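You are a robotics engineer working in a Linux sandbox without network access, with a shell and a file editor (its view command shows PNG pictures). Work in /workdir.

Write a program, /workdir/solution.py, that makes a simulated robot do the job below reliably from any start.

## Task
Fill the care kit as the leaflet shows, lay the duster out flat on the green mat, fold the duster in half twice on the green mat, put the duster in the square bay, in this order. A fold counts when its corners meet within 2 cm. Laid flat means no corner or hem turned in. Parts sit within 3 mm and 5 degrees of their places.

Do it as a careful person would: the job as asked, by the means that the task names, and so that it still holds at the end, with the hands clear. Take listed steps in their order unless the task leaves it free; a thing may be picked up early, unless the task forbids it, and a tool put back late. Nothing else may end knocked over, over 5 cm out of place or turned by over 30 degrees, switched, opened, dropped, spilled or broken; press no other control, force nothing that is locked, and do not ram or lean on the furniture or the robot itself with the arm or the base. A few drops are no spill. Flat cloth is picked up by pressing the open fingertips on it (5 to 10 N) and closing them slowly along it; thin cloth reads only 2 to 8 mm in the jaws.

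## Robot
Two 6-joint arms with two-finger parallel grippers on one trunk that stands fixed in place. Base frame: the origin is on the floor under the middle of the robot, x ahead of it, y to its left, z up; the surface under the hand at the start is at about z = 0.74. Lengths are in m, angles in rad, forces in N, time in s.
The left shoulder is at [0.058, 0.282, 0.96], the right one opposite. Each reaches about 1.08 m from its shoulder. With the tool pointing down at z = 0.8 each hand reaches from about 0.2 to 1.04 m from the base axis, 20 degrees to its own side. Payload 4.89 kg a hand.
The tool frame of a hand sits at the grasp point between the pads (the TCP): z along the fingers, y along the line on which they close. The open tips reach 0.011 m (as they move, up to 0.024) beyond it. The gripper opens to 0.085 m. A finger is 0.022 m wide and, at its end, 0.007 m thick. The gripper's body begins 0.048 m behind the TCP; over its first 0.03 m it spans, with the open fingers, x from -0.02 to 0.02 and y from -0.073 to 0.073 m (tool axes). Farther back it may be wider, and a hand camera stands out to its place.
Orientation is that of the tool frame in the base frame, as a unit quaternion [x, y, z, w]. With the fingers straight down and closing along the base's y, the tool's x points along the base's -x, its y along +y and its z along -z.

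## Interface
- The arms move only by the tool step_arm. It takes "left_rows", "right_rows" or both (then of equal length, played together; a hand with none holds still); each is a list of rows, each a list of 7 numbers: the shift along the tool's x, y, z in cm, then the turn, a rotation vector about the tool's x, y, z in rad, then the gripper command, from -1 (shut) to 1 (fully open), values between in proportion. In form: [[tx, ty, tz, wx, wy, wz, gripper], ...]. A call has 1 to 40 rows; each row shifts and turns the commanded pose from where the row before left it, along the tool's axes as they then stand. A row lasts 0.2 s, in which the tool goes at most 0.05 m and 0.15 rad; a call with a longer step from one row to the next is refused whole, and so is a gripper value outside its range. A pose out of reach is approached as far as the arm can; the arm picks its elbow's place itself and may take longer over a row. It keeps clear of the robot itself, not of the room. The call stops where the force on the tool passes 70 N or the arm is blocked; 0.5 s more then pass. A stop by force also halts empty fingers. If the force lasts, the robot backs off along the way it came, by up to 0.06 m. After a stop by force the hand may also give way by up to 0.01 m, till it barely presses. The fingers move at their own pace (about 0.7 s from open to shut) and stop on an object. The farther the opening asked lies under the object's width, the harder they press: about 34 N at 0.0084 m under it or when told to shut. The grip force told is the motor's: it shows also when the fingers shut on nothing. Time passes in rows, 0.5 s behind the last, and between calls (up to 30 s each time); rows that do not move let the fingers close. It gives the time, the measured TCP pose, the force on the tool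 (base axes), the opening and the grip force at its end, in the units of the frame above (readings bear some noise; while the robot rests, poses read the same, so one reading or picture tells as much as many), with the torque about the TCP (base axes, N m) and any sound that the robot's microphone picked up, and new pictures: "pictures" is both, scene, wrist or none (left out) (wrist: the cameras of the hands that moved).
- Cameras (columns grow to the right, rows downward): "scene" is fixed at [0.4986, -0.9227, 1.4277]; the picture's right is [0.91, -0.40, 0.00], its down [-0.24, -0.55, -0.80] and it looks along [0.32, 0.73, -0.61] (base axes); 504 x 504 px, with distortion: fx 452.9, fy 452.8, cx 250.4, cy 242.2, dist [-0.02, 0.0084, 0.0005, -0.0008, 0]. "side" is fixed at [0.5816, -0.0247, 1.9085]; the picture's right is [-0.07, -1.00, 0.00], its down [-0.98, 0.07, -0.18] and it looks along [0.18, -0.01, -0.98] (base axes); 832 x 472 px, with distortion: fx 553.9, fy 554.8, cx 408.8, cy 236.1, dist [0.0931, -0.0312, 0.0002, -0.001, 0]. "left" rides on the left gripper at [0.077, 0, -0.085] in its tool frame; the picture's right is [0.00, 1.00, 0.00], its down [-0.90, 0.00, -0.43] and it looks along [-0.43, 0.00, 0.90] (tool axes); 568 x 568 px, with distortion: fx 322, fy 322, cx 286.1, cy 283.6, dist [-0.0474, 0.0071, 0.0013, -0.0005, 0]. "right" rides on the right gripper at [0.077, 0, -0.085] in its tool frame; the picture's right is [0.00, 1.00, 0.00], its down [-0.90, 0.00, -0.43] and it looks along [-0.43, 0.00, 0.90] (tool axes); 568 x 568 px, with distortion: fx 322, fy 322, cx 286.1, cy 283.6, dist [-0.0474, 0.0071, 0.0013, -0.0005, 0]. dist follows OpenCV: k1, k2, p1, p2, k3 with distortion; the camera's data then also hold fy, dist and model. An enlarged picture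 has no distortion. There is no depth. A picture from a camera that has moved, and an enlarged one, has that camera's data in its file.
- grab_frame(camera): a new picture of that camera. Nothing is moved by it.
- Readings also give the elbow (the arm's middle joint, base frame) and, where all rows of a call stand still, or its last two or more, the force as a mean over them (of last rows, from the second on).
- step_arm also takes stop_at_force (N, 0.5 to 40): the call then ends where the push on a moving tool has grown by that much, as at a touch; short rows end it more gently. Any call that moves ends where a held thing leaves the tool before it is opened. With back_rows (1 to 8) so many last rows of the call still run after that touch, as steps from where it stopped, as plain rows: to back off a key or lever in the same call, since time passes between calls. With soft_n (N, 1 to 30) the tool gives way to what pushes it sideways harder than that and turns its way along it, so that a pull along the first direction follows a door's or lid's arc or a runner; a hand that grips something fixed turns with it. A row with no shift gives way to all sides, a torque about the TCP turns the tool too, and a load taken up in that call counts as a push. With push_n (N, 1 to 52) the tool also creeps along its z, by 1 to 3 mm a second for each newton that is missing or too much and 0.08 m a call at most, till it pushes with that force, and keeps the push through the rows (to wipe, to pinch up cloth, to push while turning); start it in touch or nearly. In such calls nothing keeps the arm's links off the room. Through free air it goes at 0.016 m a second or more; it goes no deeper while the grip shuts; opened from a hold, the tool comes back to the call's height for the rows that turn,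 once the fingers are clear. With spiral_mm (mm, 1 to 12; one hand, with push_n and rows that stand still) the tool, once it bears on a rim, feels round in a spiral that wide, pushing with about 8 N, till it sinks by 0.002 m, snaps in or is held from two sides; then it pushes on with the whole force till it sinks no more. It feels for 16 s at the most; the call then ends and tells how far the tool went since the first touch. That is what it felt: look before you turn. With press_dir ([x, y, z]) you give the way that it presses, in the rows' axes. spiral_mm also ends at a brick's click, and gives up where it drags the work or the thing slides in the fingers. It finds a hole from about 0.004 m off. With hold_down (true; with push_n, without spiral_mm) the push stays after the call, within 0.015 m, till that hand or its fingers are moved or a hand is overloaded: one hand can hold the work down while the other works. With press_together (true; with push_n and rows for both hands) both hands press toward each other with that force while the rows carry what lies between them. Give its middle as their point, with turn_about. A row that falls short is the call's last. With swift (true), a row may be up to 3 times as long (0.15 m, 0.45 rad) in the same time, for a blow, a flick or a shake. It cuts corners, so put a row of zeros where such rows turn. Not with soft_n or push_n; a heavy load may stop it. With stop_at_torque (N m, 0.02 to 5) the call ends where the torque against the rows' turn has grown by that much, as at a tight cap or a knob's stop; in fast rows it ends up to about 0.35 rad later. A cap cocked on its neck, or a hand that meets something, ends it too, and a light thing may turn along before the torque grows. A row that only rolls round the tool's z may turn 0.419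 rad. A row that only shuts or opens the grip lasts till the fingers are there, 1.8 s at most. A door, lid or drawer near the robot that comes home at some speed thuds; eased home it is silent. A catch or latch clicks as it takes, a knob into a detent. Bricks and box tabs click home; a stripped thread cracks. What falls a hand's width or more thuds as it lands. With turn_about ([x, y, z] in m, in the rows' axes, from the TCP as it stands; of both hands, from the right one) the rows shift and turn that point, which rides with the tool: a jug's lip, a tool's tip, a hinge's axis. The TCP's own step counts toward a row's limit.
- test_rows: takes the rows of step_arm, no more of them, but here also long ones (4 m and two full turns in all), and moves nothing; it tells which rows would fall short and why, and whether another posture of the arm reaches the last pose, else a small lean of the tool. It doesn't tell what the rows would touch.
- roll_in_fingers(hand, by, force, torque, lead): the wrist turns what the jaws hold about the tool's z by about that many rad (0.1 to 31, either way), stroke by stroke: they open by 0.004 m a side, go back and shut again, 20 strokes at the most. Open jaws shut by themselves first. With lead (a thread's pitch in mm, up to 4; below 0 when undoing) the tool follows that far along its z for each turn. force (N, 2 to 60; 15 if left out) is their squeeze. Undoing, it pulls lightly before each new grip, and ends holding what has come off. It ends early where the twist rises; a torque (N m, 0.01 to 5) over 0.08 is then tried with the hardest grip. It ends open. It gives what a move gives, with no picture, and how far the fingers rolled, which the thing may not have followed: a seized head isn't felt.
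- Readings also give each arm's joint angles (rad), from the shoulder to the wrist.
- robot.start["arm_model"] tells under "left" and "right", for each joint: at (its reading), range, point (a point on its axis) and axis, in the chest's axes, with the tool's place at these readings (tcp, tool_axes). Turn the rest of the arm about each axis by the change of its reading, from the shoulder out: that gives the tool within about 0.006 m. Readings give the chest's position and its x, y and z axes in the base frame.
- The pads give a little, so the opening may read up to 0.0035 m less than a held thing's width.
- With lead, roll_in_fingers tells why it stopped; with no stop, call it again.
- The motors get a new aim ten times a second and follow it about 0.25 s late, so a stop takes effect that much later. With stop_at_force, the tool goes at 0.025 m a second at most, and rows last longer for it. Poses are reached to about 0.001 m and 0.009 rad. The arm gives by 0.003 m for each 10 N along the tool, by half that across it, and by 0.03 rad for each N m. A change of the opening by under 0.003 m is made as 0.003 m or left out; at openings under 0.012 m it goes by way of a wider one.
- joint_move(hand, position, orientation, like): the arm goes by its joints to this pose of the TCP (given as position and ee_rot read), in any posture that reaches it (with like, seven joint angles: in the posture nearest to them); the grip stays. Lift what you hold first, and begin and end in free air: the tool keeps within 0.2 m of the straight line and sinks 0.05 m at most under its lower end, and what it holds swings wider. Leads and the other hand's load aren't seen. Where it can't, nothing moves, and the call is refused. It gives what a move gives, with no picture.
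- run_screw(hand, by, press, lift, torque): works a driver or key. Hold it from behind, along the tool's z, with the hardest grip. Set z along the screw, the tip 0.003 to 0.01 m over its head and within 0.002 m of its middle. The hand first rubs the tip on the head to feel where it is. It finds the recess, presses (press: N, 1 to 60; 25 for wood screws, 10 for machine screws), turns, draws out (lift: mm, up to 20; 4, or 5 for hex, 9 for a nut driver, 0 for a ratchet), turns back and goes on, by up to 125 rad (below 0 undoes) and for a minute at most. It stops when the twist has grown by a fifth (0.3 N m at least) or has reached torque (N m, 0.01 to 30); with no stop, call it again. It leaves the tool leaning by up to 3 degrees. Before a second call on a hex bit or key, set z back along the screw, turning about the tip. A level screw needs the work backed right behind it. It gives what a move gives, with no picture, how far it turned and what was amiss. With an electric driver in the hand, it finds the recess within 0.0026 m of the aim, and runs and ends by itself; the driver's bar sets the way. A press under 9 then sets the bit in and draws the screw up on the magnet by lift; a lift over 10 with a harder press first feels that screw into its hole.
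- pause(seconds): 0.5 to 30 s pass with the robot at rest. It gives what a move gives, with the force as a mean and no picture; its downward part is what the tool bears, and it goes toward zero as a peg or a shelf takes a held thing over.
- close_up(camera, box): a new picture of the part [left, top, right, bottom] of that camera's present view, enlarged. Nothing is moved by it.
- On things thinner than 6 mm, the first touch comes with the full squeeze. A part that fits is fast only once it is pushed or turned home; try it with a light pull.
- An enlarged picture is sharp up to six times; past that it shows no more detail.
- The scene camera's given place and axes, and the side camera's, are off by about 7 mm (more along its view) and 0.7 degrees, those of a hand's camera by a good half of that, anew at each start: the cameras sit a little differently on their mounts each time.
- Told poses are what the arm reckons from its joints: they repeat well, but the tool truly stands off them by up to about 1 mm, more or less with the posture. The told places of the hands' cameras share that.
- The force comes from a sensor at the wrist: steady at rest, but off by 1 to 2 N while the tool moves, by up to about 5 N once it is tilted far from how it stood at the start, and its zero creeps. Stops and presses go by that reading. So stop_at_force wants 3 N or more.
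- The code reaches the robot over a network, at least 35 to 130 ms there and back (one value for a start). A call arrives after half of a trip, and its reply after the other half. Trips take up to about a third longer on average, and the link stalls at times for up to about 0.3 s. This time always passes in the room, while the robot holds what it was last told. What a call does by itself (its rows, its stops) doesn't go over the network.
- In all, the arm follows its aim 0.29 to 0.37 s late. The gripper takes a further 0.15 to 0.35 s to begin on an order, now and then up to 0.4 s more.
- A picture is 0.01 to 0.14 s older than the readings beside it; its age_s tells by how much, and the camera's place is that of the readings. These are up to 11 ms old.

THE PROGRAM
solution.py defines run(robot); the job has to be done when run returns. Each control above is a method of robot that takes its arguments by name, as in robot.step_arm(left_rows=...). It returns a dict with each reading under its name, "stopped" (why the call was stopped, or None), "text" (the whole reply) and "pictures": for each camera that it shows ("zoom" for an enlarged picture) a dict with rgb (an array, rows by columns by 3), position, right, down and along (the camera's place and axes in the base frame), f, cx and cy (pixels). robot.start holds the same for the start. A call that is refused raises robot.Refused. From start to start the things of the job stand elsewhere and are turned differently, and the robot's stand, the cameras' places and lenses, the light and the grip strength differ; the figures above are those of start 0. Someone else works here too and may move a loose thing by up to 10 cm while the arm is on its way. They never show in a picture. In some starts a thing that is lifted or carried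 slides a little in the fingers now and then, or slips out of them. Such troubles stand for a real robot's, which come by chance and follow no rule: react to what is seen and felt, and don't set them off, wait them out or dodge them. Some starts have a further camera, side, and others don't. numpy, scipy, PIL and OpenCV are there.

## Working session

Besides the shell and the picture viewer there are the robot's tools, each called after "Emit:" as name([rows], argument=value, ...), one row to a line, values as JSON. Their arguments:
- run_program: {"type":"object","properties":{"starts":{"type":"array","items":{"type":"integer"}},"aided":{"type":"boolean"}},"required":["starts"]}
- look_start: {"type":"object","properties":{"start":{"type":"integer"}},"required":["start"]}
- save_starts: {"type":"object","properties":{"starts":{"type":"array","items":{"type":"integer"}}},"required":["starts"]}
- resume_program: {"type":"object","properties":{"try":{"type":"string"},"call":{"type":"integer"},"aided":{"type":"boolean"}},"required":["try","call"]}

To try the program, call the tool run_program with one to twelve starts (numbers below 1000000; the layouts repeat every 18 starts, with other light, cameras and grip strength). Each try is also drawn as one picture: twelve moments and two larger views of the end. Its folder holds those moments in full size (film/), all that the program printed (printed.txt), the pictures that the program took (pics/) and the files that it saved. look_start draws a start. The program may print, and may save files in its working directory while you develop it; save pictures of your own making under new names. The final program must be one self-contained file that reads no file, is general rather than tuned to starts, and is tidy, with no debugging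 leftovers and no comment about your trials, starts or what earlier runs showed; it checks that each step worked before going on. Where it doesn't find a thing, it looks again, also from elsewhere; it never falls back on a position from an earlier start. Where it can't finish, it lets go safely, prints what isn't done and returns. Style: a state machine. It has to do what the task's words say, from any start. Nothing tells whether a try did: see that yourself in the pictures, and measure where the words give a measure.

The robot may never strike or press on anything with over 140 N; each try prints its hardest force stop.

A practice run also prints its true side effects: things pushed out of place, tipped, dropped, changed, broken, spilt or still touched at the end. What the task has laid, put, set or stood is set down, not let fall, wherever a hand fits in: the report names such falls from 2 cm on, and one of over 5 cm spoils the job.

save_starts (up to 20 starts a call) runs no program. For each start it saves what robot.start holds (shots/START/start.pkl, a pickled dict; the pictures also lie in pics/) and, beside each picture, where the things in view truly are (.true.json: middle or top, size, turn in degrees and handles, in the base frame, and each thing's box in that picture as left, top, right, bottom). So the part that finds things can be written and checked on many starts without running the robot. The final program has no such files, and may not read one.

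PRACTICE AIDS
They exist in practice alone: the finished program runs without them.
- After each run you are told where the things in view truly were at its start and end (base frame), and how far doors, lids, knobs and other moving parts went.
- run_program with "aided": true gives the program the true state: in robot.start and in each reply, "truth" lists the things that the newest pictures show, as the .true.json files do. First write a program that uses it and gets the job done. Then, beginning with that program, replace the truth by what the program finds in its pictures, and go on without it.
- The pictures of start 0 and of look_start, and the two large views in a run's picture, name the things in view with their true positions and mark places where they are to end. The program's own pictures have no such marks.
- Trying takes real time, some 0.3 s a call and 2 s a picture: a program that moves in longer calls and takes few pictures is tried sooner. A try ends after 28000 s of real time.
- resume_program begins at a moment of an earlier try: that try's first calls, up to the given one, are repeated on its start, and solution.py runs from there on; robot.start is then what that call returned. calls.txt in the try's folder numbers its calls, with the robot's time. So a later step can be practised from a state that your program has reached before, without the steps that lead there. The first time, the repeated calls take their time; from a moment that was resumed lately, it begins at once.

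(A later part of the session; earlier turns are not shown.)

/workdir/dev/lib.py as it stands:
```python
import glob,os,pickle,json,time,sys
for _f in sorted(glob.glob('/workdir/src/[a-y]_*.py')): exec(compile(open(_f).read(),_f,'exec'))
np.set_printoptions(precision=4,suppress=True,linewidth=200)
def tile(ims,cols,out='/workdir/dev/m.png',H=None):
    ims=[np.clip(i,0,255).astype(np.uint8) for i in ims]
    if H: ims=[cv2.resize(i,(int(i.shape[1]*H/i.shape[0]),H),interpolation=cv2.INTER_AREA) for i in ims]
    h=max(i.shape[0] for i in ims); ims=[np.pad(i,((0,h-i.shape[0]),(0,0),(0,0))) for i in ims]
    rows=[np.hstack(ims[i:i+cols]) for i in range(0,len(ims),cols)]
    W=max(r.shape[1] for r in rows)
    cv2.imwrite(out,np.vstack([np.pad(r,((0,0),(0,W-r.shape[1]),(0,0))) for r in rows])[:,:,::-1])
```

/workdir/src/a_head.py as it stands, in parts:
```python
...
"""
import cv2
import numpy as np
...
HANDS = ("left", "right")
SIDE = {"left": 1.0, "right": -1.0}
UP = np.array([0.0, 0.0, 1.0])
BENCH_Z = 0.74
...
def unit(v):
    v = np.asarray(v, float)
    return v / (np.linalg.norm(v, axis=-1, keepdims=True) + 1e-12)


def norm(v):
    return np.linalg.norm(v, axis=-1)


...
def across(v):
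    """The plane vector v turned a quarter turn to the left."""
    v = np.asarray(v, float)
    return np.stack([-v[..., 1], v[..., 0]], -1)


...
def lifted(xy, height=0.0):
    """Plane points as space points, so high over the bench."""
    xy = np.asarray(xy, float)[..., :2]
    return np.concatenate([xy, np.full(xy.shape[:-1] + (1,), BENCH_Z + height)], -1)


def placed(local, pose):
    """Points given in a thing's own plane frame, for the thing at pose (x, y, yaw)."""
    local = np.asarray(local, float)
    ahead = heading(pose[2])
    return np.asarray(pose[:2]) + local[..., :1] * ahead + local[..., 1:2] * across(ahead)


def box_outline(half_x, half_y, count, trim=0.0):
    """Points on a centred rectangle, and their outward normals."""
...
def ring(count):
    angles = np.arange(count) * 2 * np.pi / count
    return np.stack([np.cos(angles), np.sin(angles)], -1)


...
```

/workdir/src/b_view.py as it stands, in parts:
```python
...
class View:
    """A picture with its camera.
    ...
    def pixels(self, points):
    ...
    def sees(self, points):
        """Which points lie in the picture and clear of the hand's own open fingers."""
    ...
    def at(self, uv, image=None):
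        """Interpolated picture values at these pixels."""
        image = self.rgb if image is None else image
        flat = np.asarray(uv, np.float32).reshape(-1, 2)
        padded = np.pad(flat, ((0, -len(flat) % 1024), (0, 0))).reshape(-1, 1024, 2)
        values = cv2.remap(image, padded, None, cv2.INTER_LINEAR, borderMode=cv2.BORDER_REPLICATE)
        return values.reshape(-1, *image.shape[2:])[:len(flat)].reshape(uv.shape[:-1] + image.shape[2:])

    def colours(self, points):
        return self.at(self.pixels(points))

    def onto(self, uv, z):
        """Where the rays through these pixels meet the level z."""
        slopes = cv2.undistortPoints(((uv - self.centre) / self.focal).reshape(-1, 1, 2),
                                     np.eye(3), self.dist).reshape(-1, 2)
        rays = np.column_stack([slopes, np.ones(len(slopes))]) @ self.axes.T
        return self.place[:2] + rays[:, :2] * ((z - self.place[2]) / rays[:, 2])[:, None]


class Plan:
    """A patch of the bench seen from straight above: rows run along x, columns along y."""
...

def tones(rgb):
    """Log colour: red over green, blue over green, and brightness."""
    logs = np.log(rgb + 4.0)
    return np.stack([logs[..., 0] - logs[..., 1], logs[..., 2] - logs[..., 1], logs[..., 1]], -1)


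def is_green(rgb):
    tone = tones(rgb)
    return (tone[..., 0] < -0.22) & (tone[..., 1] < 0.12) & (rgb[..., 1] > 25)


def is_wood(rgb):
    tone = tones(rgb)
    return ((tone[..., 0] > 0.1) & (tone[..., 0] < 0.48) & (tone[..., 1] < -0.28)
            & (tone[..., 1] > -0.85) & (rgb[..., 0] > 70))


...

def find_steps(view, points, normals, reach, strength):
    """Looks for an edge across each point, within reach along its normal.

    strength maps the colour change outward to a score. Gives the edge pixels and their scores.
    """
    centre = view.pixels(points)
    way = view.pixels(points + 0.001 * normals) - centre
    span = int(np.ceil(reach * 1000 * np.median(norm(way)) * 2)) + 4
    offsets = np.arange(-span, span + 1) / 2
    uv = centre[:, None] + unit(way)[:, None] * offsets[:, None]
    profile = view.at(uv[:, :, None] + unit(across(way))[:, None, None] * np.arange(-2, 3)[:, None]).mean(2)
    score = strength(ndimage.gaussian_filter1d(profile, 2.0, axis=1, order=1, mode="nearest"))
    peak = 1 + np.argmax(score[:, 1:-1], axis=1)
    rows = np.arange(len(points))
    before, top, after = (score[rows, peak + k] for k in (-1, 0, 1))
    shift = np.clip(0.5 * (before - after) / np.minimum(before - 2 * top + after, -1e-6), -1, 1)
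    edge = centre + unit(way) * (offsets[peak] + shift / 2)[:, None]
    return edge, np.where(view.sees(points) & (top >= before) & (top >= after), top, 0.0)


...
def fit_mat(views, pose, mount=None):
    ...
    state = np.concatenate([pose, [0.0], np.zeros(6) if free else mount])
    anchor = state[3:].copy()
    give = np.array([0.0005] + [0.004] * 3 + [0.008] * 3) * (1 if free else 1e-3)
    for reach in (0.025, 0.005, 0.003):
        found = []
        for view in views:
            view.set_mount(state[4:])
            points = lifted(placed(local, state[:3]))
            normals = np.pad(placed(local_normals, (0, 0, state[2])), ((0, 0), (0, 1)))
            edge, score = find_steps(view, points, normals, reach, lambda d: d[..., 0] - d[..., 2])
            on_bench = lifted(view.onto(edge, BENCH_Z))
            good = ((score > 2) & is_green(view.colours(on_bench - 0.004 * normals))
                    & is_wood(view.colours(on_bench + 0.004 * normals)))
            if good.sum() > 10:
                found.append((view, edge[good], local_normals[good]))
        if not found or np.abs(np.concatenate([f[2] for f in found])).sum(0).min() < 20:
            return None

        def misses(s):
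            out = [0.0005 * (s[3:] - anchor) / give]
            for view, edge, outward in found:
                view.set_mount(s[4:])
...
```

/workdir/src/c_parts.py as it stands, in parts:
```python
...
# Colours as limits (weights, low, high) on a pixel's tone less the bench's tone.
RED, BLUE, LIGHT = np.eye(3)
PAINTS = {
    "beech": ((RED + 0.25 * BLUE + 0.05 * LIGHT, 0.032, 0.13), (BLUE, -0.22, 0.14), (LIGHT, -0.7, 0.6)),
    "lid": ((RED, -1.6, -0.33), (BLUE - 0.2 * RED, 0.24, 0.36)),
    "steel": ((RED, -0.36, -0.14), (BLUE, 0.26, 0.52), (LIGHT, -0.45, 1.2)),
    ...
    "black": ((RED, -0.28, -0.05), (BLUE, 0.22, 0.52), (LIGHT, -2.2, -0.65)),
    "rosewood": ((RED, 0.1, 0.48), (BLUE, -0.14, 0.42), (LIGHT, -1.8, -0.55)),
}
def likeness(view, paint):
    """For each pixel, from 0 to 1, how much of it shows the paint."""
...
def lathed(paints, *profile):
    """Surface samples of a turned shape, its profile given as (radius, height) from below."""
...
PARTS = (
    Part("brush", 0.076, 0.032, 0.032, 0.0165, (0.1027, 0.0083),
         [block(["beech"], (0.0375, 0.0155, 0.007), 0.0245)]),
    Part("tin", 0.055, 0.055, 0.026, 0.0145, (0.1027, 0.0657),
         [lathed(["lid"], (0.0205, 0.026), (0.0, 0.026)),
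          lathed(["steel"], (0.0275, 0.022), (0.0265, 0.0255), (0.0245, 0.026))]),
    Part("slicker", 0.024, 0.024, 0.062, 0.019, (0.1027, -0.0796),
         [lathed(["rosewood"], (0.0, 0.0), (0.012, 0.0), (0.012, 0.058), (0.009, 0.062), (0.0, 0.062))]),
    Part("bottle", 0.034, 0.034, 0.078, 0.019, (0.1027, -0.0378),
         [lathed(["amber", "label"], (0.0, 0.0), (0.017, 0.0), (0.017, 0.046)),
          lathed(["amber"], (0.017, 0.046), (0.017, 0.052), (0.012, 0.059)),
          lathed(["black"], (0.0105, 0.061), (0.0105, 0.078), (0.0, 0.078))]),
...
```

```bash
cd /workdir; python - <<'EOF'
s=open('/workdir/src/c_parts.py').read()
s=s.replace('''lathed(["amber"], (0.017, 0.046)''','''lathed(["amber", "black"], (0.017, 0.046)''')
s=s.replace('''    "rosewood": (''','''    "felt": ((RED, -0.18, -0.04), (BLUE, 0.06, 0.3), (LIGHT, -0.9, 0.5)),
    "rosewood": (''')
open('/workdir/src/c_parts.py','w').write(s)
EOF
cat > src/d_tray.py <<'EOF'


# ---------------------------------------------------------------- the tray

TRAY_HALF = np.array([0.15, 0.105])
TRAY_WALL, TRAY_HEIGHT, TRAY_FLOOR = 0.005, 0.022, 0.005
INSERT_HEIGHT, INSERT_EDGE = 0.017, 0.0605
BAY_MIDDLE = np.array([-0.042, 0.0])


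def spot_tray(view, mat):
    """Rough pose of the tray, its pockets at the far end, or None."""
    plan = Plan(placed((0.0, -0.33), mat), 0.3, 0.3, 0.003)
    points = lifted(plan.xy, INSERT_HEIGHT)
    felt, hide = (view.at(view.pixels(points), likeness(view, paint)) for paint in ("felt", "rosewood"))
    votes = view.sees(points) * (2 * np.maximum(felt, hide) - 1).astype(np.float32)
    size = TRAY_HALF[::-1] * 2 / plan.cell
    best, pose = 0.3 * size.prod(), None
    for yaw in mat[2] + np.radians(np.arange(-40, 41, 2)):
        stencil = np.zeros((131, 131), np.float32)
        cv2.fillConvexPoly(stencil, cv2.boxPoints(((65, 65), size, -np.degrees(yaw))).round().astype(int), 1)
        score = cv2.filter2D(votes, -1, stencil * size.prod() / stencil.sum(), borderType=cv2.BORDER_CONSTANT)
        if score.max() > best:
            best = score.max()
            pose = np.append(plan.xy[np.unravel_index(score.argmax(), score.shape)], yaw)
    return pose


def tray_edges(empty, view, pose):
    """Edges of the tray that this view shows truly: points, normals toward the light side, weights."""
    rim, outward = box_outline(*(TRAY_HALF - TRAY_WALL), 40, trim=0.01)
    facing = np.sum((view.place[:2] - placed(rim, pose)) * placed(outward, (0, 0, pose[2])), -1) < 0
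    wall_foot = np.where(rim[:, 0] > INSERT_EDGE, INSERT_HEIGHT, TRAY_FLOOR)
    edges = [(np.column_stack([rim, np.where(facing, wall_foot, TRAY_HEIGHT)]), -outward, 0.3)]
    for part in empty:
        if part.round:
            outward = ring(48)
            border = outward * (part.width / 2 + 0.0006)
        else:
            border, outward = box_outline(0.0357, 0.0157, 12, trim=0.003)
        edges.append((np.column_stack([border + part.pocket, np.full(len(border), INSERT_HEIGHT)]), outward, 1.0))
    return (np.concatenate([e[0] for e in edges]), np.concatenate([e[1] for e in edges]),
            np.concatenate([np.full(len(e[0]), e[2]) for e in edges]))


def fit_tray(view, pose, empty):
    """Fits the tray's walls and the pockets of the parts in empty. Gives its pose, or None."""
    for reach in (0.012, 0.005, 0.002, 0.0015):
        local, normals, weights = tray_edges(empty, view, pose)
        points = lifted(placed(local, pose)) + local[:, 2:] * UP
        edge, score = find_steps(view, points, np.pad(placed(normals, (0, 0, pose[2])), ((0, 0), (0, 1))),
                                 reach, lambda d: d.sum(-1))
        good = score > 2
        if np.abs(normals[good]).sum(0).min() < 15:
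            return None
        found = view.onto(edge[good], points[good, 2])

        def misses(p):
            off = found - placed(local[good], p)
            return np.sum(off * placed(normals[good], (0, 0, p[2])), -1) * weights[good]

        pose = least_squares(misses, pose, loss="cauchy", f_scale=reach / 6, x_scale=0.001, max_nfev=25).x
    return pose if np.median(np.abs(misses(pose))) < 0.0004 else None
EOF
cat > dev/t_tray2.py <<'EOF'
exec(open('/workdir/dev/lib.py').read())
M=pickle.load(open('/workdir/dev/mounts.pkl','rb'))
for d in sorted(glob.glob('/workdir/runs/010_*')):
    D=pickle.load(open(d+'/data.pkl','rb')); mat,mount=M[d,'r']; c=round(mat[1],2)-0.31
    rgb=D['r0']['pic']['rgb'].astype(np.float32); bench=np.median(tones(rgb[is_wood(rgb)]),0)
    V=[View(D[k]['pic'],mount=mount,bench=bench) for k in ('tray0','tray1','tray2')]
    t0=time.time(); p0=spot_tray(V[0],mat); s=str(np.round((p0-[0.78,c,0])*1000))
    p=p0
    for v in V:
        for e in (PARTS,PARTS[3:]):
            q=fit_tray(v,p,e)
            s+=' '+('None' if q is None else str(np.round((np.append(placed((0.1027,0),q),q[2])-[0.8827,c,0])*1000,1)))
        p=q
    print(s,'%.1f'%(time.time()-t0))
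print([np.round(D[k]['pos']-[0,c,0],3) for k in ('tray0','tray1','tray2')])
v=V[2]; l,n,w=tray_edges(PARTS,v,p); im=cv2.resize(v.rgb,None,fx=2,fy=2)
for u in v.pixels(lifted(placed(l,p))+l[:,2:]*UP): cv2.circle(im,tuple((2*u+0.5).round().astype(int).tolist()),1,(255,0,0),-1)
tile([im[:800],cv2.resize(likeness(V[0],'felt')[...,None]*np.array([255.,255,0])+likeness(V[0],'rosewood')[...,None]*np.array([0,0,255.]),(800,800))],2)
EOF
python dev/t_tray2.py
```

```text
[-2. -0. -4.] [ 0.9  0.2 -3.5] [ 0.8  0.4 -1.2] [ 0.6 -0.1 -4.2] [  2.2  -0.  -45.4] [ 0.9 -0.4 -2.4] [  1.6  -0.3 -20.4] 0.2
[-1. -2.  2.] [ 0.5 -0.2  1.6] [ 0.5 -0.1 -1.3] [ 0.2 -0.3  1.8] [  2.   -0.5 -41.2] [ 1.  -0.1  2.3] [ 1.2 -0.1 -0.5] 0.2
[ -4.   3. -69.] [ 0.7 -0.6  1. ] [ 0.8 -0.4 -0.1] [ 0.7 -1.   0.1] [  2.3  -1.  -41.9] [ 0.8 -0.4 -0.1] [ 0.8 -0.3  0.4] 0.2
[-4. -0. -2.] [-1.  -0.3 -2. ] [-0.9 -0.2 -2. ] [-1.  -0.7 -2.7] [  0.7  -0.6 -45.6] [-1.2 -0.6 -1.5] [-1.1 -0.4 -5. ] 0.2
[-4.  1. -3.] [-0.7  2.1 -1.2] [-0.8  2.2  2.5] [-0.7  2.2 -1.8] [  1.    2.5 -43.7] [-1.5  1.5 -0.4] [ -0.    1.7 -37.5] 0.2
[-2. -2.  0.] None [ 0.4 -0.  -6.5] None [  1.7  -0.5 -46.2] [ 0.8  0.3 -3.6] [ 0.8  0.3 -5.6] 0.2
[-2.  2.  0.] [ 1.1  1.4 -0.1] [ 1.2  1.4 -2.3] [ 1.   1.3 -0. ] [  2.6   1.1 -43.7] [0.7 1.3 0.4] [  1.5   1.4 -19.8] 0.2
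[-3.  1.  2.] [-0.4  1.   1.5] [-0.4  1.2  1.8] [-0.5  0.4  0.4] [  1.    0.5 -40.8] [-0.9  0.5  2.8] [  0.    0.7 -22. ] 0.2
[array([0.9  , 0.   , 0.861]), array([0.886, 0.06 , 0.84 ]), array([0.8  , 0.001, 0.95 ])]
```

View /workdir/dev/m.png

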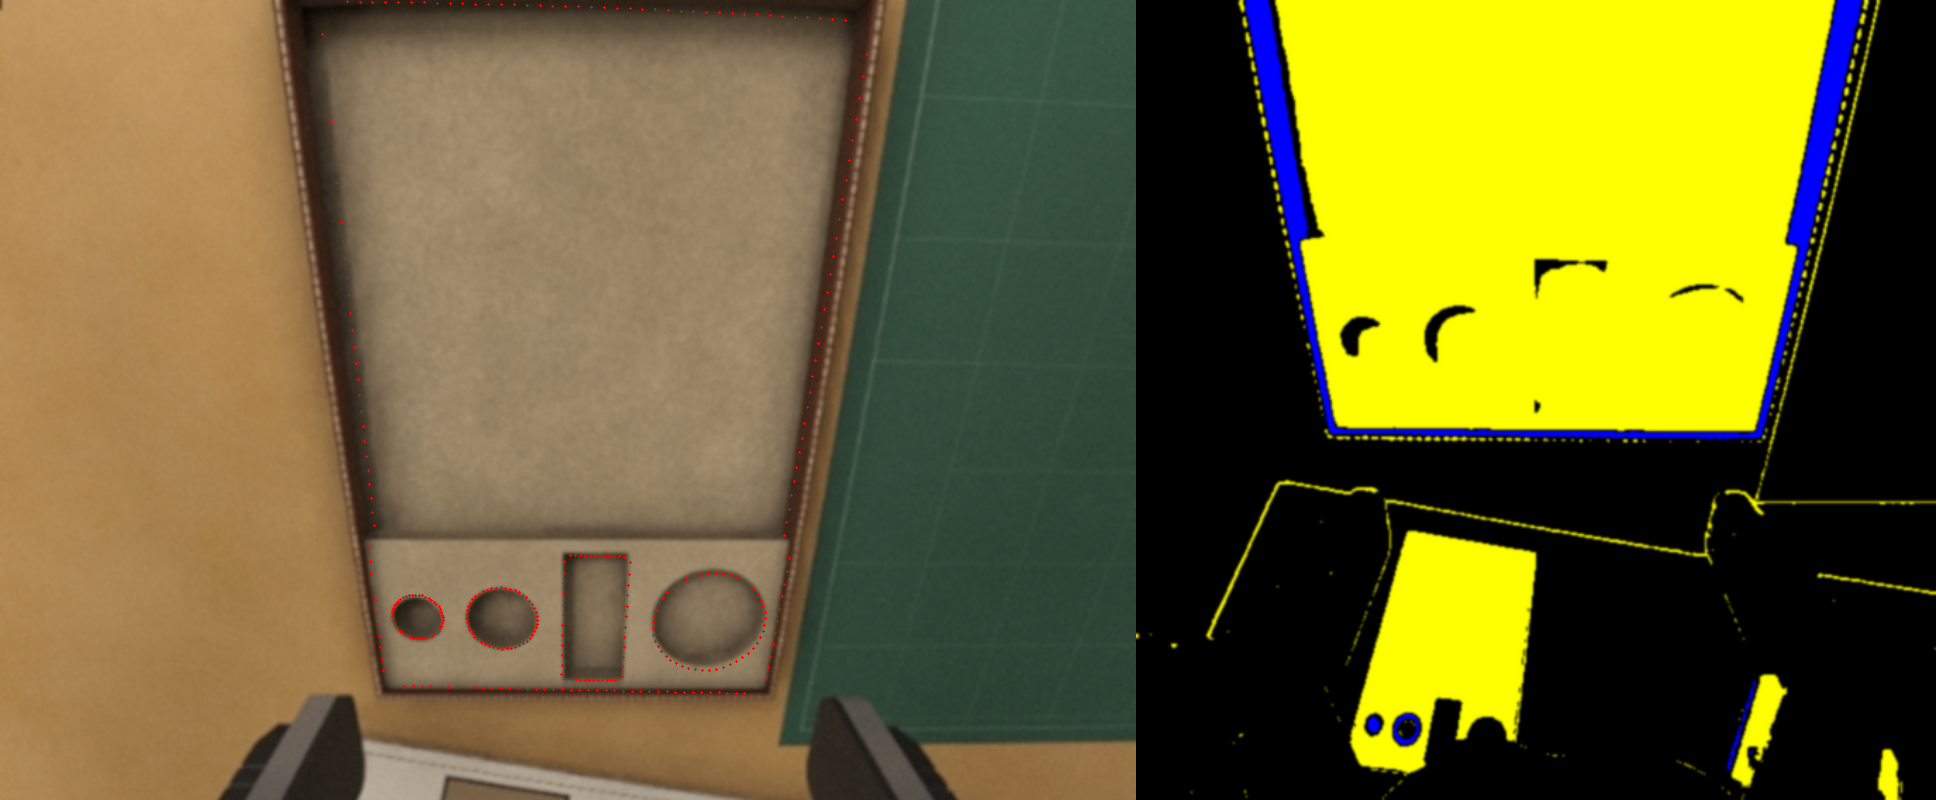

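```bash
cd /workdir; python - <<'EOF'
s=open('/workdir/src/b_view.py').read()
a=s.index('def find_steps'); b=s.index('    peak = 1 + np.argmax')
s=s[:a]+'''def find_steps(view, image, points, normals, reach):
    """Looks across each space point, within reach along its plane normal, for a rise in image.

    Gives the pixels of the steepest rises and their slopes, zero where there is none.
    """
    centre = view.pixels(points)
    way = view.pixels(points + 0.001 * np.pad(normals, ((0, 0), (0, 1)))) - centre
    span = int(np.ceil(min(reach * 2000 * np.median(norm(way)), 200))) + 4
    offsets = np.arange(-span, span + 1) / 2
    uv = centre[:, None] + unit(way)[:, None] * offsets[:, None]
    beside = unit(across(way))[:, None, None] * np.arange(-2, 3)[:, None]
    profile = view.at(uv[:, :, None] + beside, image.astype(np.float32)).mean(2)
    score = ndimage.gaussian_filter1d(profile, 2.0, axis=1, order=1, mode="nearest")
'''+s[b:]
s=s.replace('''            normals = np.pad(placed(local_normals, (0, 0, state[2])), ((0, 0), (0, 1)))
            edge, score = find_steps(view, points, normals, reach, lambda d: d[..., 0] - d[..., 2])
            on_bench = lifted(view.onto(edge, BENCH_Z))
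            good = ((score > 2) & is_green(view.colours(on_bench - 0.004 * normals))
                    & is_wood(view.colours(on_bench + 0.004 * normals)))
''','''            normals = placed(local_normals, (0, 0, state[2]))
            edge, score = find_steps(view, view.rgb @ (RED - BLUE), points, normals, reach)
            on_bench = view.onto(edge, BENCH_Z)
            good = ((score > 2) & is_green(view.colours(lifted(on_bench - 0.004 * normals)))
                    & is_wood(view.colours(lifted(on_bench + 0.004 * normals))))
''')
open('/workdir/src/b_view.py','w').write(s)
s=open('/workdir/src/c_parts.py').read()
s=s.replace('RED, BLUE, LIGHT = np.eye(3)\n','')
open('/workdir/src/c_parts.py','w').write(s)
s=open('/workdir/src/b_view.py').read()
s=s.replace('view.rgb @ (RED - BLUE)','view.rgb @ (1, 0, -1)')
s=s.replace('''def tones(rgb):''','''RED, BLUE, LIGHT = np.eye(3)


def tones(rgb):''')
open('/workdir/src/b_view.py','w').write(s)
s=open('/workdir/src/d_tray.py').read()
a=s.index('def tray_edges')
s=s[:a]+'''def tray_edges(view, pose, empty):
    """Edges of the tray as (image that rises across them, points, normals, least slope, weight)."""
    rim, outward = box_outline(*(TRAY_HALF - TRAY_WALL), 40, trim=0.01)
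    facing = np.sum((view.place[:2] - placed(rim, pose)) * placed(outward, (0, 0, pose[2])), -1) < 0
    foot = np.where(rim[:, 0] > INSERT_EDGE, INSERT_HEIGHT, TRAY_FLOOR)
    yield view.tone @ RED, np.column_stack([rim, np.where(facing, foot, TRAY_HEIGHT)]), outward, 0.015, 0.5
    for part in empty:
        if part.round:
            outward = ring(48)
            border = outward * (part.width / 2 + 0.0006)
        else:
            border, outward = box_outline(0.0357, 0.0157, 12, trim=0.003)
        points = np.column_stack([border + part.pocket, np.full(len(border), INSERT_HEIGHT)])
        yield view.rgb.sum(-1), points, outward, 2.0, 1.0


def fit_tray(view, pose, empty):
    """Fits the tray's walls and the pockets of the parts in empty. Gives its pose, or None."""
    for reach in (0.012, 0.005, 0.002, 0.0015):
        rows = []
        for image, local, normals, least, weight in tray_edges(view, pose, empty):
            points = lifted(placed(local, pose)) + local[:, 2:] * UP
            edge, slope = find_steps(view, image, points, placed(normals, (0, 0, pose[2])), reach)
            rows.append(np.hstack([view.onto(edge, points[:, 2]), local[:, :2], weight * normals])[slope > least])
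        found, local, normals = np.split(np.concatenate(rows), 3, axis=1)
        if np.abs(normals).sum(0).min() < 8:
            return None

        def misses(p):
            return np.sum((found - placed(local, p)) * placed(normals, (0, 0, p[2])), -1)

        pose = least_squares(misses, pose, loss="cauchy", f_scale=reach / 6, x_scale=0.001, max_nfev=25).x
    return pose if np.median(np.abs(misses(pose))) < 0.0005 else None
'''
s=s.replace('TRAY_WALL, TRAY_HEIGHT, TRAY_FLOOR = 0.005,','TRAY_WALL, TRAY_HEIGHT, TRAY_FLOOR = 0.004,')
open('/workdir/src/d_tray.py','w').write(s)
s=open('/workdir/dev/t_tray2.py').read()
s=s[:s.index('print([np.round(D')]
s=s.replace("    print(s,'%.1f'","""    for v in V[::2]:
      p=fit_tray(v,p,PARTS)
      for i,(im,l,n,least,w) in enumerate(tray_edges(v,p,PARTS)):
        if i not in (0,1): continue
        P=lifted(placed(l,p))+l[:,2:]*UP; e,sl=find_steps(v,im,P,placed(n,(0,0,p[2])),0.003); r=((v.onto(e,P[:,2])-P[:,:2])*n).sum(1)*1000
        k=len(r)//4; ALL.setdefault((i,v is V[0]),[]).append([np.median(r[j*k:j*k+k][sl[j*k:j*k+k]>least]) for j in range(4)])
    print(s,'%.1f'""").replace("for d in sorted","ALL={}\nfor d in sorted")
s+="for k in ALL: print(k,np.nanmedian(ALL[k],0))\n"
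open('/workdir/dev/t_tray2.py','w').write(s)
EOF
python dev/t_tray2.py 2>&1 | grep -v -i 'warn\|return \|ret = '
```

```text
[-2. -0. -4.] [ 0.9  0.2 -2.5] [0.6 0.4 3.4] [ 0.6 -0.1 -4. ] [ 0.3 -0.   4.4] [ 0.8 -0.4 -1.2] [ 0.6 -0.3  0.5] 0.7
[-1. -2.  2.] [ 0.2 -0.2  2.7] [ 0.1 -0.2  3.1] [-0.1 -0.3  1.8] [-0.2 -0.5  3.9] [ 0.8 -0.1  4.2] [ 0.7 -0.1  5. ] 0.7
[ -4.   3. -69.] [ 0.7 -0.6  1.4] [ 0.5 -0.5  5.4] [ 0.6 -1.   0.1] [ 0.3 -0.9  7.6] [ 0.7 -0.4  1.4] [ 0.6 -0.3  2.9] 0.7
[-4. -0. -2.] [-1.  -0.4 -1.4] [-1.2 -0.2  3.9] [-1.  -0.7 -2.6] [-1.3 -0.6  5.1] [-1.3 -0.6 -0.3] [-1.4 -0.4  1.1] 0.7
[-4.  1. -3.] [-0.9  2.2  2.5] [-1.   2.2  6.7] [-1.   2.3  5.1] [-1.   2.5  9.1] [-1.9  1.6  4.5] [-2.   1.7  8.1] 0.7
Traceback (most recent call last):
  File "/workdir/dev/t_tray2.py", line 17, in <module>
    for i,(im,l,n,least,w) in enumerate(tray_edges(v,p,PARTS)):
                              ~~~~~~~~~^^^^^^^^^^^^^^^^^^^^^^^
  File "/workdir/src/d_tray.py", line 32, in tray_edges
    facing = np.sum((view.place[:2] - placed(rim, pose)) * placed(outward, (0, 0, pose[2])), -1) < 0
                                      ~~~~~~^^^^^^^^^^^
  File "/workdir/src/a_head.py", line 60, in placed
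    ahead = heading(pose[2])
                    ~~~~^^^
TypeError: 'NoneType' object is not subscriptable
```

```bash
cd /workdir; sed -i 's/      p=fit_tray(v,p,PARTS)/      p=fit_tray(v,p0,PARTS)\n      if p is None: continue/; s/        p=q$/        p=p if q is None else q/' dev/t_tray2.py; python dev/t_tray2.py 2>&1 | grep -v -i 'warn\|return \|ret = ' | tail -7
cat > dev/v4.py <<'EOF'
exec(open('/workdir/dev/lib.py').read())
M=pickle.load(open('/workdir/dev/mounts.pkl','rb'))
d='/workdir/runs/010_start4'
D=pickle.load(open(d+'/data.pkl','rb')); mat,mount=M[d,'r']; c=round(mat[1],2)-0.31
rgb=D['r0']['pic']['rgb'].astype(np.float32); bench=np.median(tones(rgb[is_wood(rgb)]),0)
V=[View(D[k]['pic'],mount=mount,bench=bench) for k in ('tray0','tray1','tray2')]
ims=[]
for v in V[:2]:
  im=cv2.resize(v.rgb,None,fx=3,fy=3); p=np.array([0.7805,c,0])
  for img,l,n,least,w in tray_edges(v,p,PARTS):
    P=lifted(placed(l,p))+l[:,2:]*UP; e,sl=find_steps(v,img,P,n,0.003)
    for u in v.pixels(P): cv2.circle(im,tuple((3*u+1).round().astype(int).tolist()),1,(255,0,0),-1)
    for u in e[sl>least]: cv2.circle(im,tuple((3*u+1).round().astype(int).tolist()),1,(0,0,255),-1)
  ims.append(im[450:1000,100:1500])
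tile(ims,1)
EOF
python dev/v4.py
```

```text
[-2. -2.  0.] None [ 0.   0.  -0.7] None [-0.3 -0.4 -1. ] [ 0.6  0.3 -1.1] [ 0.6  0.2 -1.5] 0.7
[-2.  2.  0.] [1.  1.3 0.6] [0.9 1.3 4.7] [ 0.9  1.3 -0.1] [0.6 1.1 5.3] [0.7 1.3 1.7] [0.5 1.4 2.9] 0.7
[-3.  1.  2.] [-0.5  1.   3.2] [-0.6  1.1  7.7] [-0.6  0.4  0.8] [-0.9  0.5 10.2] [-1.1  0.5  4.2] [-1.3  0.7  5.5] 0.7
(0, True) [-0.5469     nan -0.2414  0.7092]
(1, True) [ 0.9893  0.9455  0.2388 -0.1215]
(0, False) [-0.4355  0.5052  0.067   0.3122]
(1, False) [ 0.9862  0.7577  0.2178 -0.0721]
```

View /workdir/dev/m.png

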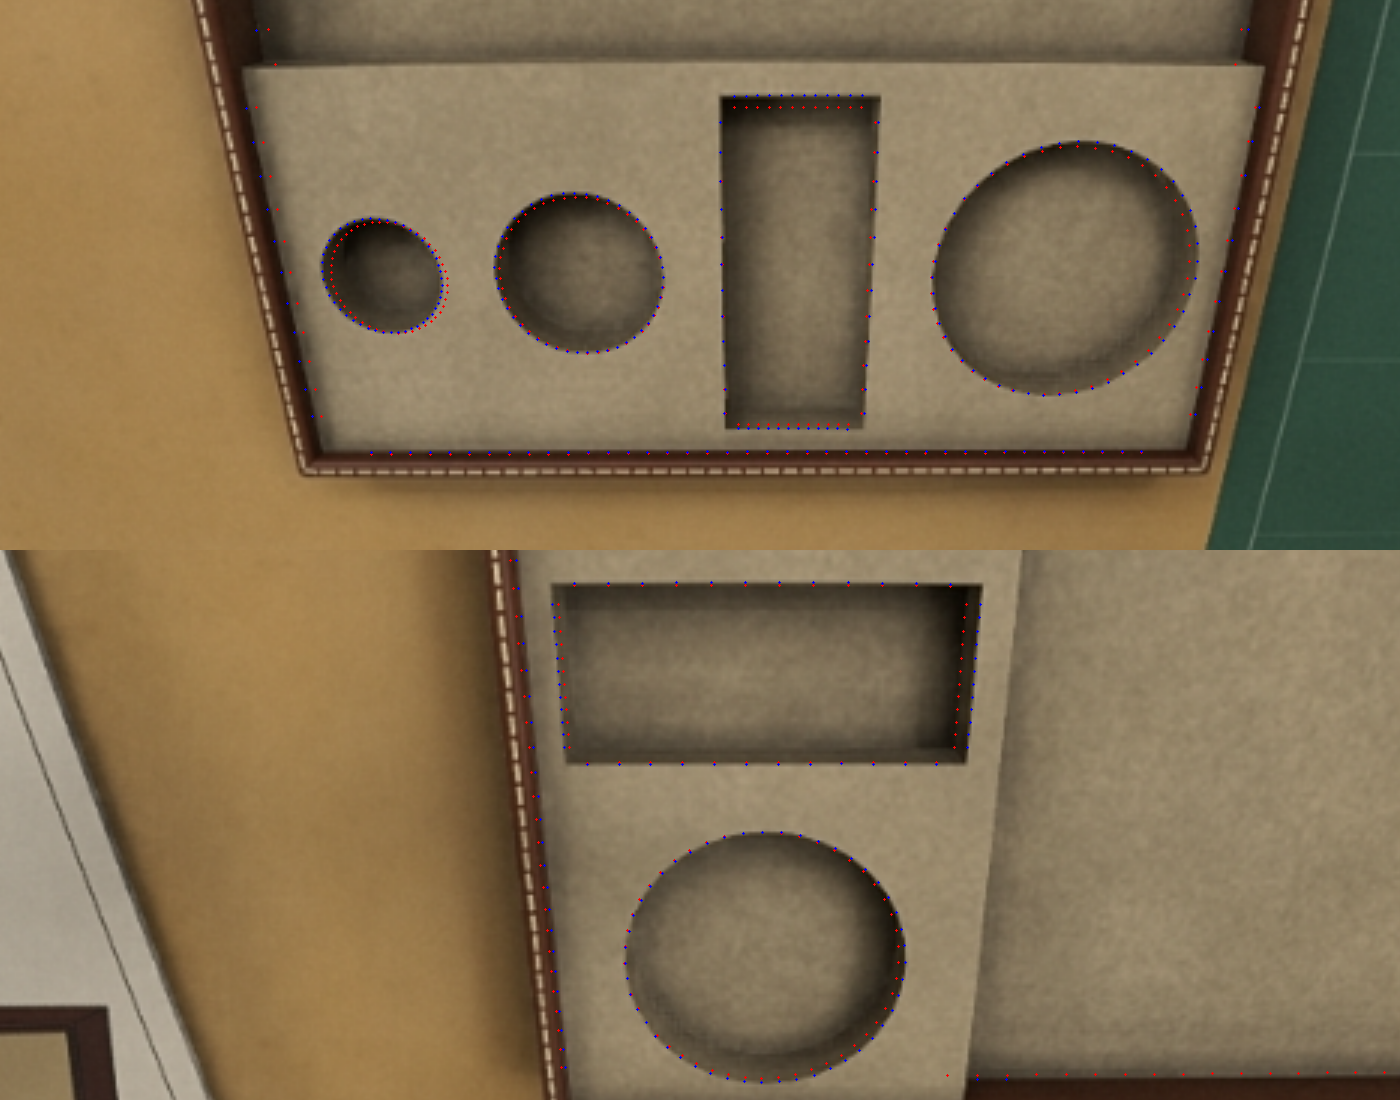

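```bash
cd /workdir; python - <<'EOF'
import json,glob
for s in range(18):
    T={}
    for f in glob.glob('shots/%d/pics/*.true.json'%s):
        for t in json.load(open(f))['things']: T[t['name']]=t
    print(s,[(n.split()[-1],T[n]['size']) for n in ('wax tin','horsehair brush','balm bottle','edge slicker','square bay') if n in T], T['square bay']['top'] if 'square bay' in T else '')
EOF
cat > dev/t_tray3.py <<'EOF'
exec(open('/workdir/dev/lib.py').read())
M=pickle.load(open('/workdir/dev/mounts.pkl','rb'))
for d in sorted(glob.glob('/workdir/runs/010_*')):
    D=pickle.load(open(d+'/data.pkl','rb')); mat,mount=M[d,'r']; c=round(mat[1],2)-0.31
    V=[View(D[k]['pic'],mount=mount) for k in ('tray0','tray1')]
    out=[]
    for y,r in ((0.0657,0.028),(-0.038,0.0176),(-0.08,0.0126)):
        s=np.array([0.8827,c+y,r])
        for reach in (0.004,0.003,0.002):
            E=[]
            for v in V:
                n=ring(48); e,sc=find_steps(v,v.rgb.sum(-1),lifted(s[:2]+s[2]*n,0.017),n,reach); E.append(v.onto(e,0.757)[sc>2])
            E=np.concatenate(E)
            s=least_squares(lambda s:norm(E-s[:2])-s[2],s,loss='soft_l1',f_scale=0.0003,x_scale=0.001).x
        out+=list(s-[0.78,c,0])
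    s=np.array([0.8827,c+0.0083,0.037,0.0157])
    for reach in (0.004,0.003,0.002):
        E=[]
        for v in V:
            p,n=box_outline(s[2],s[3],15,0.003); e,sc=find_steps(v,v.rgb.sum(-1),lifted(p+s[:2],0.017),n,reach); E.append((v.onto(e,0.757)[sc>2],n[sc>2]))
        s=least_squares(lambda s:np.concatenate([((e-s[:2])*n).sum(1)-np.abs(n)@s[2:] for e,n in E]),s,loss='soft_l1',f_scale=0.0003,x_scale=0.001).x
    out+=list(s-[0.78,c,0,0]); out=np.array(out)*1000; out[[0,3,6,9]]-=out[3]-102.7; out[[1,4,7,10]]-=out[4]+37.8; print(d[-7:],np.round(out,1))
EOF
python dev/t_tray3.py
```

```text
0 [('tin', [0.055, 0.055, 0.026]), ('brush', [0.032, 0.076, 0.032]), ('bottle', [0.034, 0.034, 0.078]), ('slicker', [0.024, 0.024, 0.062]), ('bay', [0.2, 0.205])] [0.738, -0.42, 0.745]
1 [('tin', [0.055, 0.055, 0.026]), ('brush', [0.032, 0.076, 0.032]), ('bottle', [0.034, 0.034, 0.078]), ('slicker', [0.024, 0.024, 0.062]), ('bay', [0.2, 0.205])] [0.738, -0.32, 0.745]
2 [('tin', [0.055, 0.055, 0.026]), ('brush', [0.032, 0.076, 0.032]), ('bottle', [0.034, 0.034, 0.078]), ('slicker', [0.024, 0.024, 0.062]), ('bay', [0.2, 0.205])] [0.738, -0.32, 0.745]
3 [('tin', [0.055, 0.055, 0.026]), ('brush', [0.032, 0.076, 0.032]), ('bottle', [0.034, 0.034, 0.078]), ('slicker', [0.024, 0.024, 0.062]), ('bay', [0.2, 0.205])] [0.738, -0.27, 0.745]
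4 [('tin', [0.055, 0.055, 0.026]), ('brush', [0.032, 0.076, 0.032]), ('bottle', [0.034, 0.034, 0.078]), ('slicker', [0.024, 0.024, 0.062]), ('bay', [0.2, 0.205])] [0.738, -0.42, 0.745]
5 [('tin', [0.055, 0.055, 0.026]), ('brush', [0.032, 0.076, 0.032]), ('bottle', [0.034, 0.034, 0.078]), ('slicker', [0.024, 0.024, 0.062]), ('bay', [0.2, 0.205])] [0.738, -0.42, 0.745]
6 [('tin', [0.055, 0.055, 0.026]), ('brush', [0.032, 0.076, 0.032]), ('bottle', [0.034, 0.034, 0.078]), ('slicker', [0.024, 0.024, 0.062]), ('bay', [0.2, 0.205])] [0.738, -0.27, 0.745]
7 [('tin', [0.055, 0.055, 0.026]), ('brush', [0.032, 0.076, 0.032]), ('bottle', [0.034, 0.034, 0.078]), ('slicker', [0.024, 0.024, 0.062]), ('bay', [0.2, 0.205])] [0.738, -0.32, 0.745]
8 [('tin', [0.055, 0.055, 0.026]), ('brush', [0.032, 0.076, 0.032]), ('bottle', [0.034, 0.034, 0.078]), ('slicker', [0.024, 0.024, 0.062]), ('bay', [0.2, 0.205])] [0.738, -0.42, 0.745]
9 [('tin', [0.055, 0.055, 0.026]), ('brush', [0.032, 0.076, 0.032]), ('bottle', [0.034, 0.034, 0.078]), ('slicker', [0.024, 0.024, 0.062]), ('bay', [0.2, 0.205])] [0.738, -0.27, 0.745]
10 [('tin', [0.055, 0.055, 0.026]), ('brush', [0.032, 0.076, 0.032]), ('bottle', [0.034, 0.034, 0.078]), ('slicker', [0.024, 0.024, 0.062]), ('bay', [0.2, 0.205])] [0.738, -0.42, 0.745]
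11 [('tin', [0.055, 0.055, 0.026]), ('brush', [0.032, 0.076, 0.032]), ('bottle', [0.034, 0.034, 0.078]), ('slicker', [0.024, 0.024, 0.062]), ('bay', [0.2, 0.205])] [0.738, -0.42, 0.745]
12 [('tin', [0.055, 0.055, 0.026]), ('brush', [0.032, 0.076, 0.032]), ('bottle', [0.034, 0.034, 0.078]), ('slicker', [0.024, 0.024, 0.062]), ('bay', [0.2, 0.205])] [0.738, -0.37, 0.745]
13 [('tin', [0.055, 0.055, 0.026]), ('brush', [0.032, 0.076, 0.032]), ('bottle', [0.034, 0.034, 0.078]), ('slicker', [0.024, 0.024, 0.062]), ('bay', [0.2, 0.205])] [0.738, -0.42, 0.745]
14 [('tin', [0.055, 0.055, 0.026]), ('brush', [0.032, 0.076, 0.032]), ('bottle', [0.034, 0.034, 0.078]), ('slicker', [0.024, 0.024, 0.062]), ('bay', [0.2, 0.205])] [0.738, -0.32, 0.745]
15 [('tin', [0.055, 0.055, 0.026]), ('brush', [0.032, 0.076, 0.032]), ('bottle', [0.034, 0.034, 0.078]), ('slicker', [0.024, 0.024, 0.062]), ('bay', [0.2, 0.205])] [0.738, -0.42, 0.745]
16 [('tin', [0.055, 0.055, 0.026]), ('brush', [0.032, 0.076, 0.032]), ('bottle', [0.034, 0.034, 0.078]), ('slicker', [0.024, 0.024, 0.062]), ('bay', [0.2, 0.205])] [0.738, -0.42, 0.745]
17 [('tin', [0.055, 0.055, 0.026]), ('brush', [0.032, 0.076, 0.032]), ('bottle', [0.034, 0.034, 0.078]), ('slicker', [0.024, 0.024, 0.062]), ('bay', [0.2, 0.205])] [0.738, -0.22, 0.745]
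_start0 [103.1  65.2  28.1 102.7 -37.8  17.7 102.7 -79.7  12.6 102.9   8.2  36.7  15.8]
start11 [102.5  66.1  28.4 102.7 -37.8  17.9 102.9 -80.1  12.8 102.6   8.7  37.1  15.9]
start12 [102.6  65.4  28.1 102.7 -37.8  17.6 102.8 -79.7  12.5 102.6   8.3  36.7  15.7]
start17 [102.9  65.4  28.1 102.7 -37.8  17.6 102.6 -79.7  12.6 102.8   8.3  36.7  15.7]
_start3 [103.1  64.3  27.9 102.7 -37.8  17.5 102.6 -79.5  12.6 102.8   7.8  36.4  15.6]
_start4 [102.7  67.2  28.7 102.7 -37.8  18.  102.8 -80.5  12.9 102.6   9.1  37.4  16.1]
_start7 [102.7  65.8  28.3 102.7 -37.8  17.7 102.8 -80.   12.7 102.6   8.5  36.9  15.8]
_start8 [102.6  65.1  28.  102.7 -37.8  17.6 102.9 -79.6  12.5 102.6   8.2  36.6  15.7]
```

```bash
cd /workdir; python - <<'EOF'
s=open('/workdir/src/c_parts.py').read()
s=s.replace('(0.1027, 0.0083)','(0.1032, 0.0086)').replace('(0.1027, 0.0657)','(0.1032, 0.0657)').replace('(0.1027, -0.0796)','(0.1032, -0.0794)').replace('(0.1027, -0.0378)','(0.1032, -0.0375)')
open('/workdir/src/c_parts.py','w').write(s)
s=open('/workdir/src/d_tray.py').read()
s=s.replace('box_outline(0.0357,','box_outline(0.0367,')
a=s.index('def fit_tray')
s=s[:a]+'''def fit_tray(view, pose, empty):
    """Fits the tray's walls and the pockets of the parts in empty. Gives its pose, or None.

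    The tray's level is left a little free: that takes up the camera's error in depth.
    """
    state = np.append(pose, 0.0)
    for reach in (0.012, 0.005, 0.002, 0.0015):
        rows = []
        for image, local, normals, least, weight in tray_edges(view, state, empty):
            points = lifted(placed(local, state), state[3]) + local[:, 2:] * UP
            edge, slope = find_steps(view, image, points, placed(normals, (0, 0, state[2])), reach)
            rows.append(np.hstack([edge, local, weight * normals])[slope > least])
        edge, local, normals = np.split(np.concatenate(rows), (2, 5), axis=1)
        if np.abs(normals).sum(0).min() < 8:
            return None

        def misses(s):
            off = view.onto(edge, BENCH_Z + s[3] + local[:, 2]) - placed(local, s)
            return np.append(np.sum(off * placed(normals, (0, 0, s[2])), -1), 0.05 * s[3])

        state = least_squares(misses, state, loss="cauchy", f_scale=reach / 6, x_scale=0.001, max_nfev=25).x
    return state[:3] if np.median(np.abs(misses(state))) < 0.0004 and abs(state[3]) < 0.008 else None
'''
open('/workdir/src/d_tray.py','w').write(s)
EOF
python dev/t_tray2.py 2>&1 | grep -v -i 'warn\|return \|ret = ' | head -8
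cat > src/m_arms.py <<'EOF'


# ---------------------------------------------------------------- moving the hands

OPEN, SHUT = 0.085, 0.0
TRAVEL, CARRY, CREEP = 0.22, 0.09, 0.02
CLEAR = 0.135
ARM_FOOT = {hand: np.array([0.06, 0.42 * SIDE[hand]]) for hand in HANDS}

# A waypoint. What is None stays as it is; gap is the opening asked from its first row on.
Aim = namedtuple("Aim", "place turn gap speed rows", defaults=(None, None, None, TRAVEL, 1))


def tool(yaw=0.0, lean=(0.0, 0.0)):
    """Fingers down and turned by yaw, then leaned so that the tips point toward lean, by its length."""
    return Rot.from_rotvec([lean[1], -lean[0], 0]) * Rot.from_euler("z", yaw) * Rot.from_quat([0, 1, 0, 0])


def tip_reach(gap):
    """How far the fingertips stand beyond the TCP at this opening."""
    return np.interp(gap, (0.03, 0.045, 0.06, OPEN), (0.0245, 0.023, 0.0195, 0.0105))


def stretch_of(hand, xy):
    return norm(np.asarray(xy)[..., :2] - ARM_FOOT[hand])


class Arms:
    """Plays waypoints given in the base frame, and keeps the latest readings."""

    def __init__(self, robot):
        self.robot = robot
        self.reading = robot.start
        self.gap = dict.fromkeys(HANDS, OPEN)

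    def place(self, hand):
        return np.array(self.reading[hand + "_position"], float)

    def turn(self, hand):
        return Rot.from_quat(self.reading[hand + "_ee_rot"])

    def width(self, hand):
        return self.reading[hand + "_gripper_width"]

    def force(self, hand):
        return np.array(self.reading[hand + "_wrist_force"], float)

    def rows(self, paths):
        """The rows of step_arm for each hand's list of aims; the lists are played together."""
        at = {hand: (self.place(hand), self.turn(hand)) for hand in paths}
        rows = {hand: [] for hand in paths}
        for aims in zip(*paths.values()):
            legs, count = {}, 1
            for hand, aim in zip(paths, aims):
                place, turn = at[hand]
                at[hand] = (place if aim.place is None else np.asarray(aim.place, float),
                            turn if aim.turn is None else aim.turn)
                self.gap[hand] = self.gap[hand] if aim.gap is None else aim.gap
                shift, twist = at[hand][0] - place, (turn.inv() * at[hand][1]).as_rotvec()
                legs[hand] = turn, shift, twist
                count = max(count, aim.rows, int(np.ceil(max(norm(shift) / aim.speed * 5, norm(twist) / 0.14))))
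            for hand, (turn, shift, twist) in legs.items():
                grip = np.clip(2 * self.gap[hand] / OPEN - 1, -1, 1)
                for row in range(count):
                    step = (turn * Rot.from_rotvec(twist * row / count)).inv().apply(shift * 100 / count)
                    rows[hand].append([float(v) for v in (*step, *(twist / count), grip)])
        return rows

    def together(self, paths, **options):
        """Moves the hands. Tells whether all rows were played."""
        rows = self.rows(paths)
        for first in range(0, max(map(len, rows.values())), 40):
            part = {hand + "_rows": rows[hand][first:first + 40] for hand in rows}
            self.reading = self.robot.step_arm(**part, **options)
            if self.reading["stopped"]:
                return False
        return True

    def move(self, hand, *aims, **options):
        return self.together({hand: aims}, **options)

    def approach(self, hand, place, turn=None, gap=None):
        """Aims that lead a hand to a place over the top of all that stands on the bench."""
        here, level = self.place(hand), BENCH_Z + CLEAR
        return [Aim([*here[:2], max(here[2], level)]), Aim([*place[:2], max(place[2], level)], turn, gap), Aim(place)]

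    def settle(self, hand, place, turn, tolerance):
        """Corrects the hand's pose until the readings agree with it."""
        for _ in range(5):
            if norm((self.place(hand) - place)[:2]) < tolerance and (self.turn(hand).inv() * turn).magnitude() < 0.006:
                break
            if not self.move(hand, Aim(place, turn), Aim()):
                break
EOF
sed -i 's/^import cv2$/from collections import Counter, namedtuple\n\nimport cv2/' src/a_head.py
cat > solution.py <<'EOF'
exec(open('/workdir/dev/lib.py').read())
def run(robot):
    A=Arms(robot); h='right'; rng=np.random.default_rng(0)
    for k in range(4):
        p=np.array([0.883,-0.4,0.80])+rng.normal(0,0.01,3)*[1,3,0]; R=tool([0,1.57][k%2])
        A.move(h,Aim([0.75,-0.3,0.87],R),Aim(p+[0,0,0.06]),Aim(p))
        s=''
        for i in range(5):
            s+=str(np.round((A.place(h)-p)*1000,1))+'%.0f '%(1000*(A.turn(h).inv()*R).magnitude())
            A.move(h,Aim(p,R),Aim())
        A.move(h,Aim(p-[0,0,0.01],speed=CREEP),stop_at_force=4)
        print(s,np.round((A.place(h)-p)*1000,1))
EOF
```

```text
  for k in ALL: print(k,np.nanmedian(ALL[k],0))
[-2. -0. -4.] [ 0.5 -0.  -3.3] [ 0.4  0.  -1.2] [ 0.1 -0.3 -4.2] [-0.  -0.4 -2.5] [ 0.6 -0.7 -2.4] [ 0.5 -0.6 -1.8] 0.7
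[-1. -2.  2.] [-0.7 -0.3  3. ] [-0.7 -0.3  4.6] [-0.4 -0.7  1.9] [-0.4 -0.8  2.7] [-0.  -0.3  3.6] [-2.4  0.2 10. ] 0.7
[ -4.   3. -69.] [ 0.2 -0.8  1.3] [ 0.1 -0.8  1.8] [ 0.1 -1.2  0.3] [ 0.  -1.3  3.1] [ 0.6 -0.6  1.3] [-0.  -0.5  2.1] 0.7
[-4. -0. -2.] [-1.5 -0.6 -1.6] [-1.6 -0.5 -0.1] [-1.5 -0.9 -2.8] [-1.6 -0.9 -0.8] [-1.5 -0.8 -1.4] [-1.9 -0.7 -0.5] 0.7
[-4.  1. -3.] [-0.5  1.5 -3.1] [-0.5  1.5 -1.6] [-1.1  2.  -3.6] [-1.2  1.9 -2.6] [-0.4  1.  -2.2] [-2.8  1.4  5.7] 0.7
[-2. -2.  0.] [-1.7 -0.2  0.9] [-1.8 -0.2  2.3] [-0.8 -0.9 -0.3] [-0.9 -1.   0.5] [-1.4  0.   1.1] [-1.1 -0.   1.1] 0.7
[-2.  2.  0.] [0.3 1.1 0.7] [0.2 1.2 2.8] [ 0.4  0.9 -0.1] [0.3 0.9 1.5] [0.  1.1 1.2] [-0.   1.2  1.4] 0.7
```

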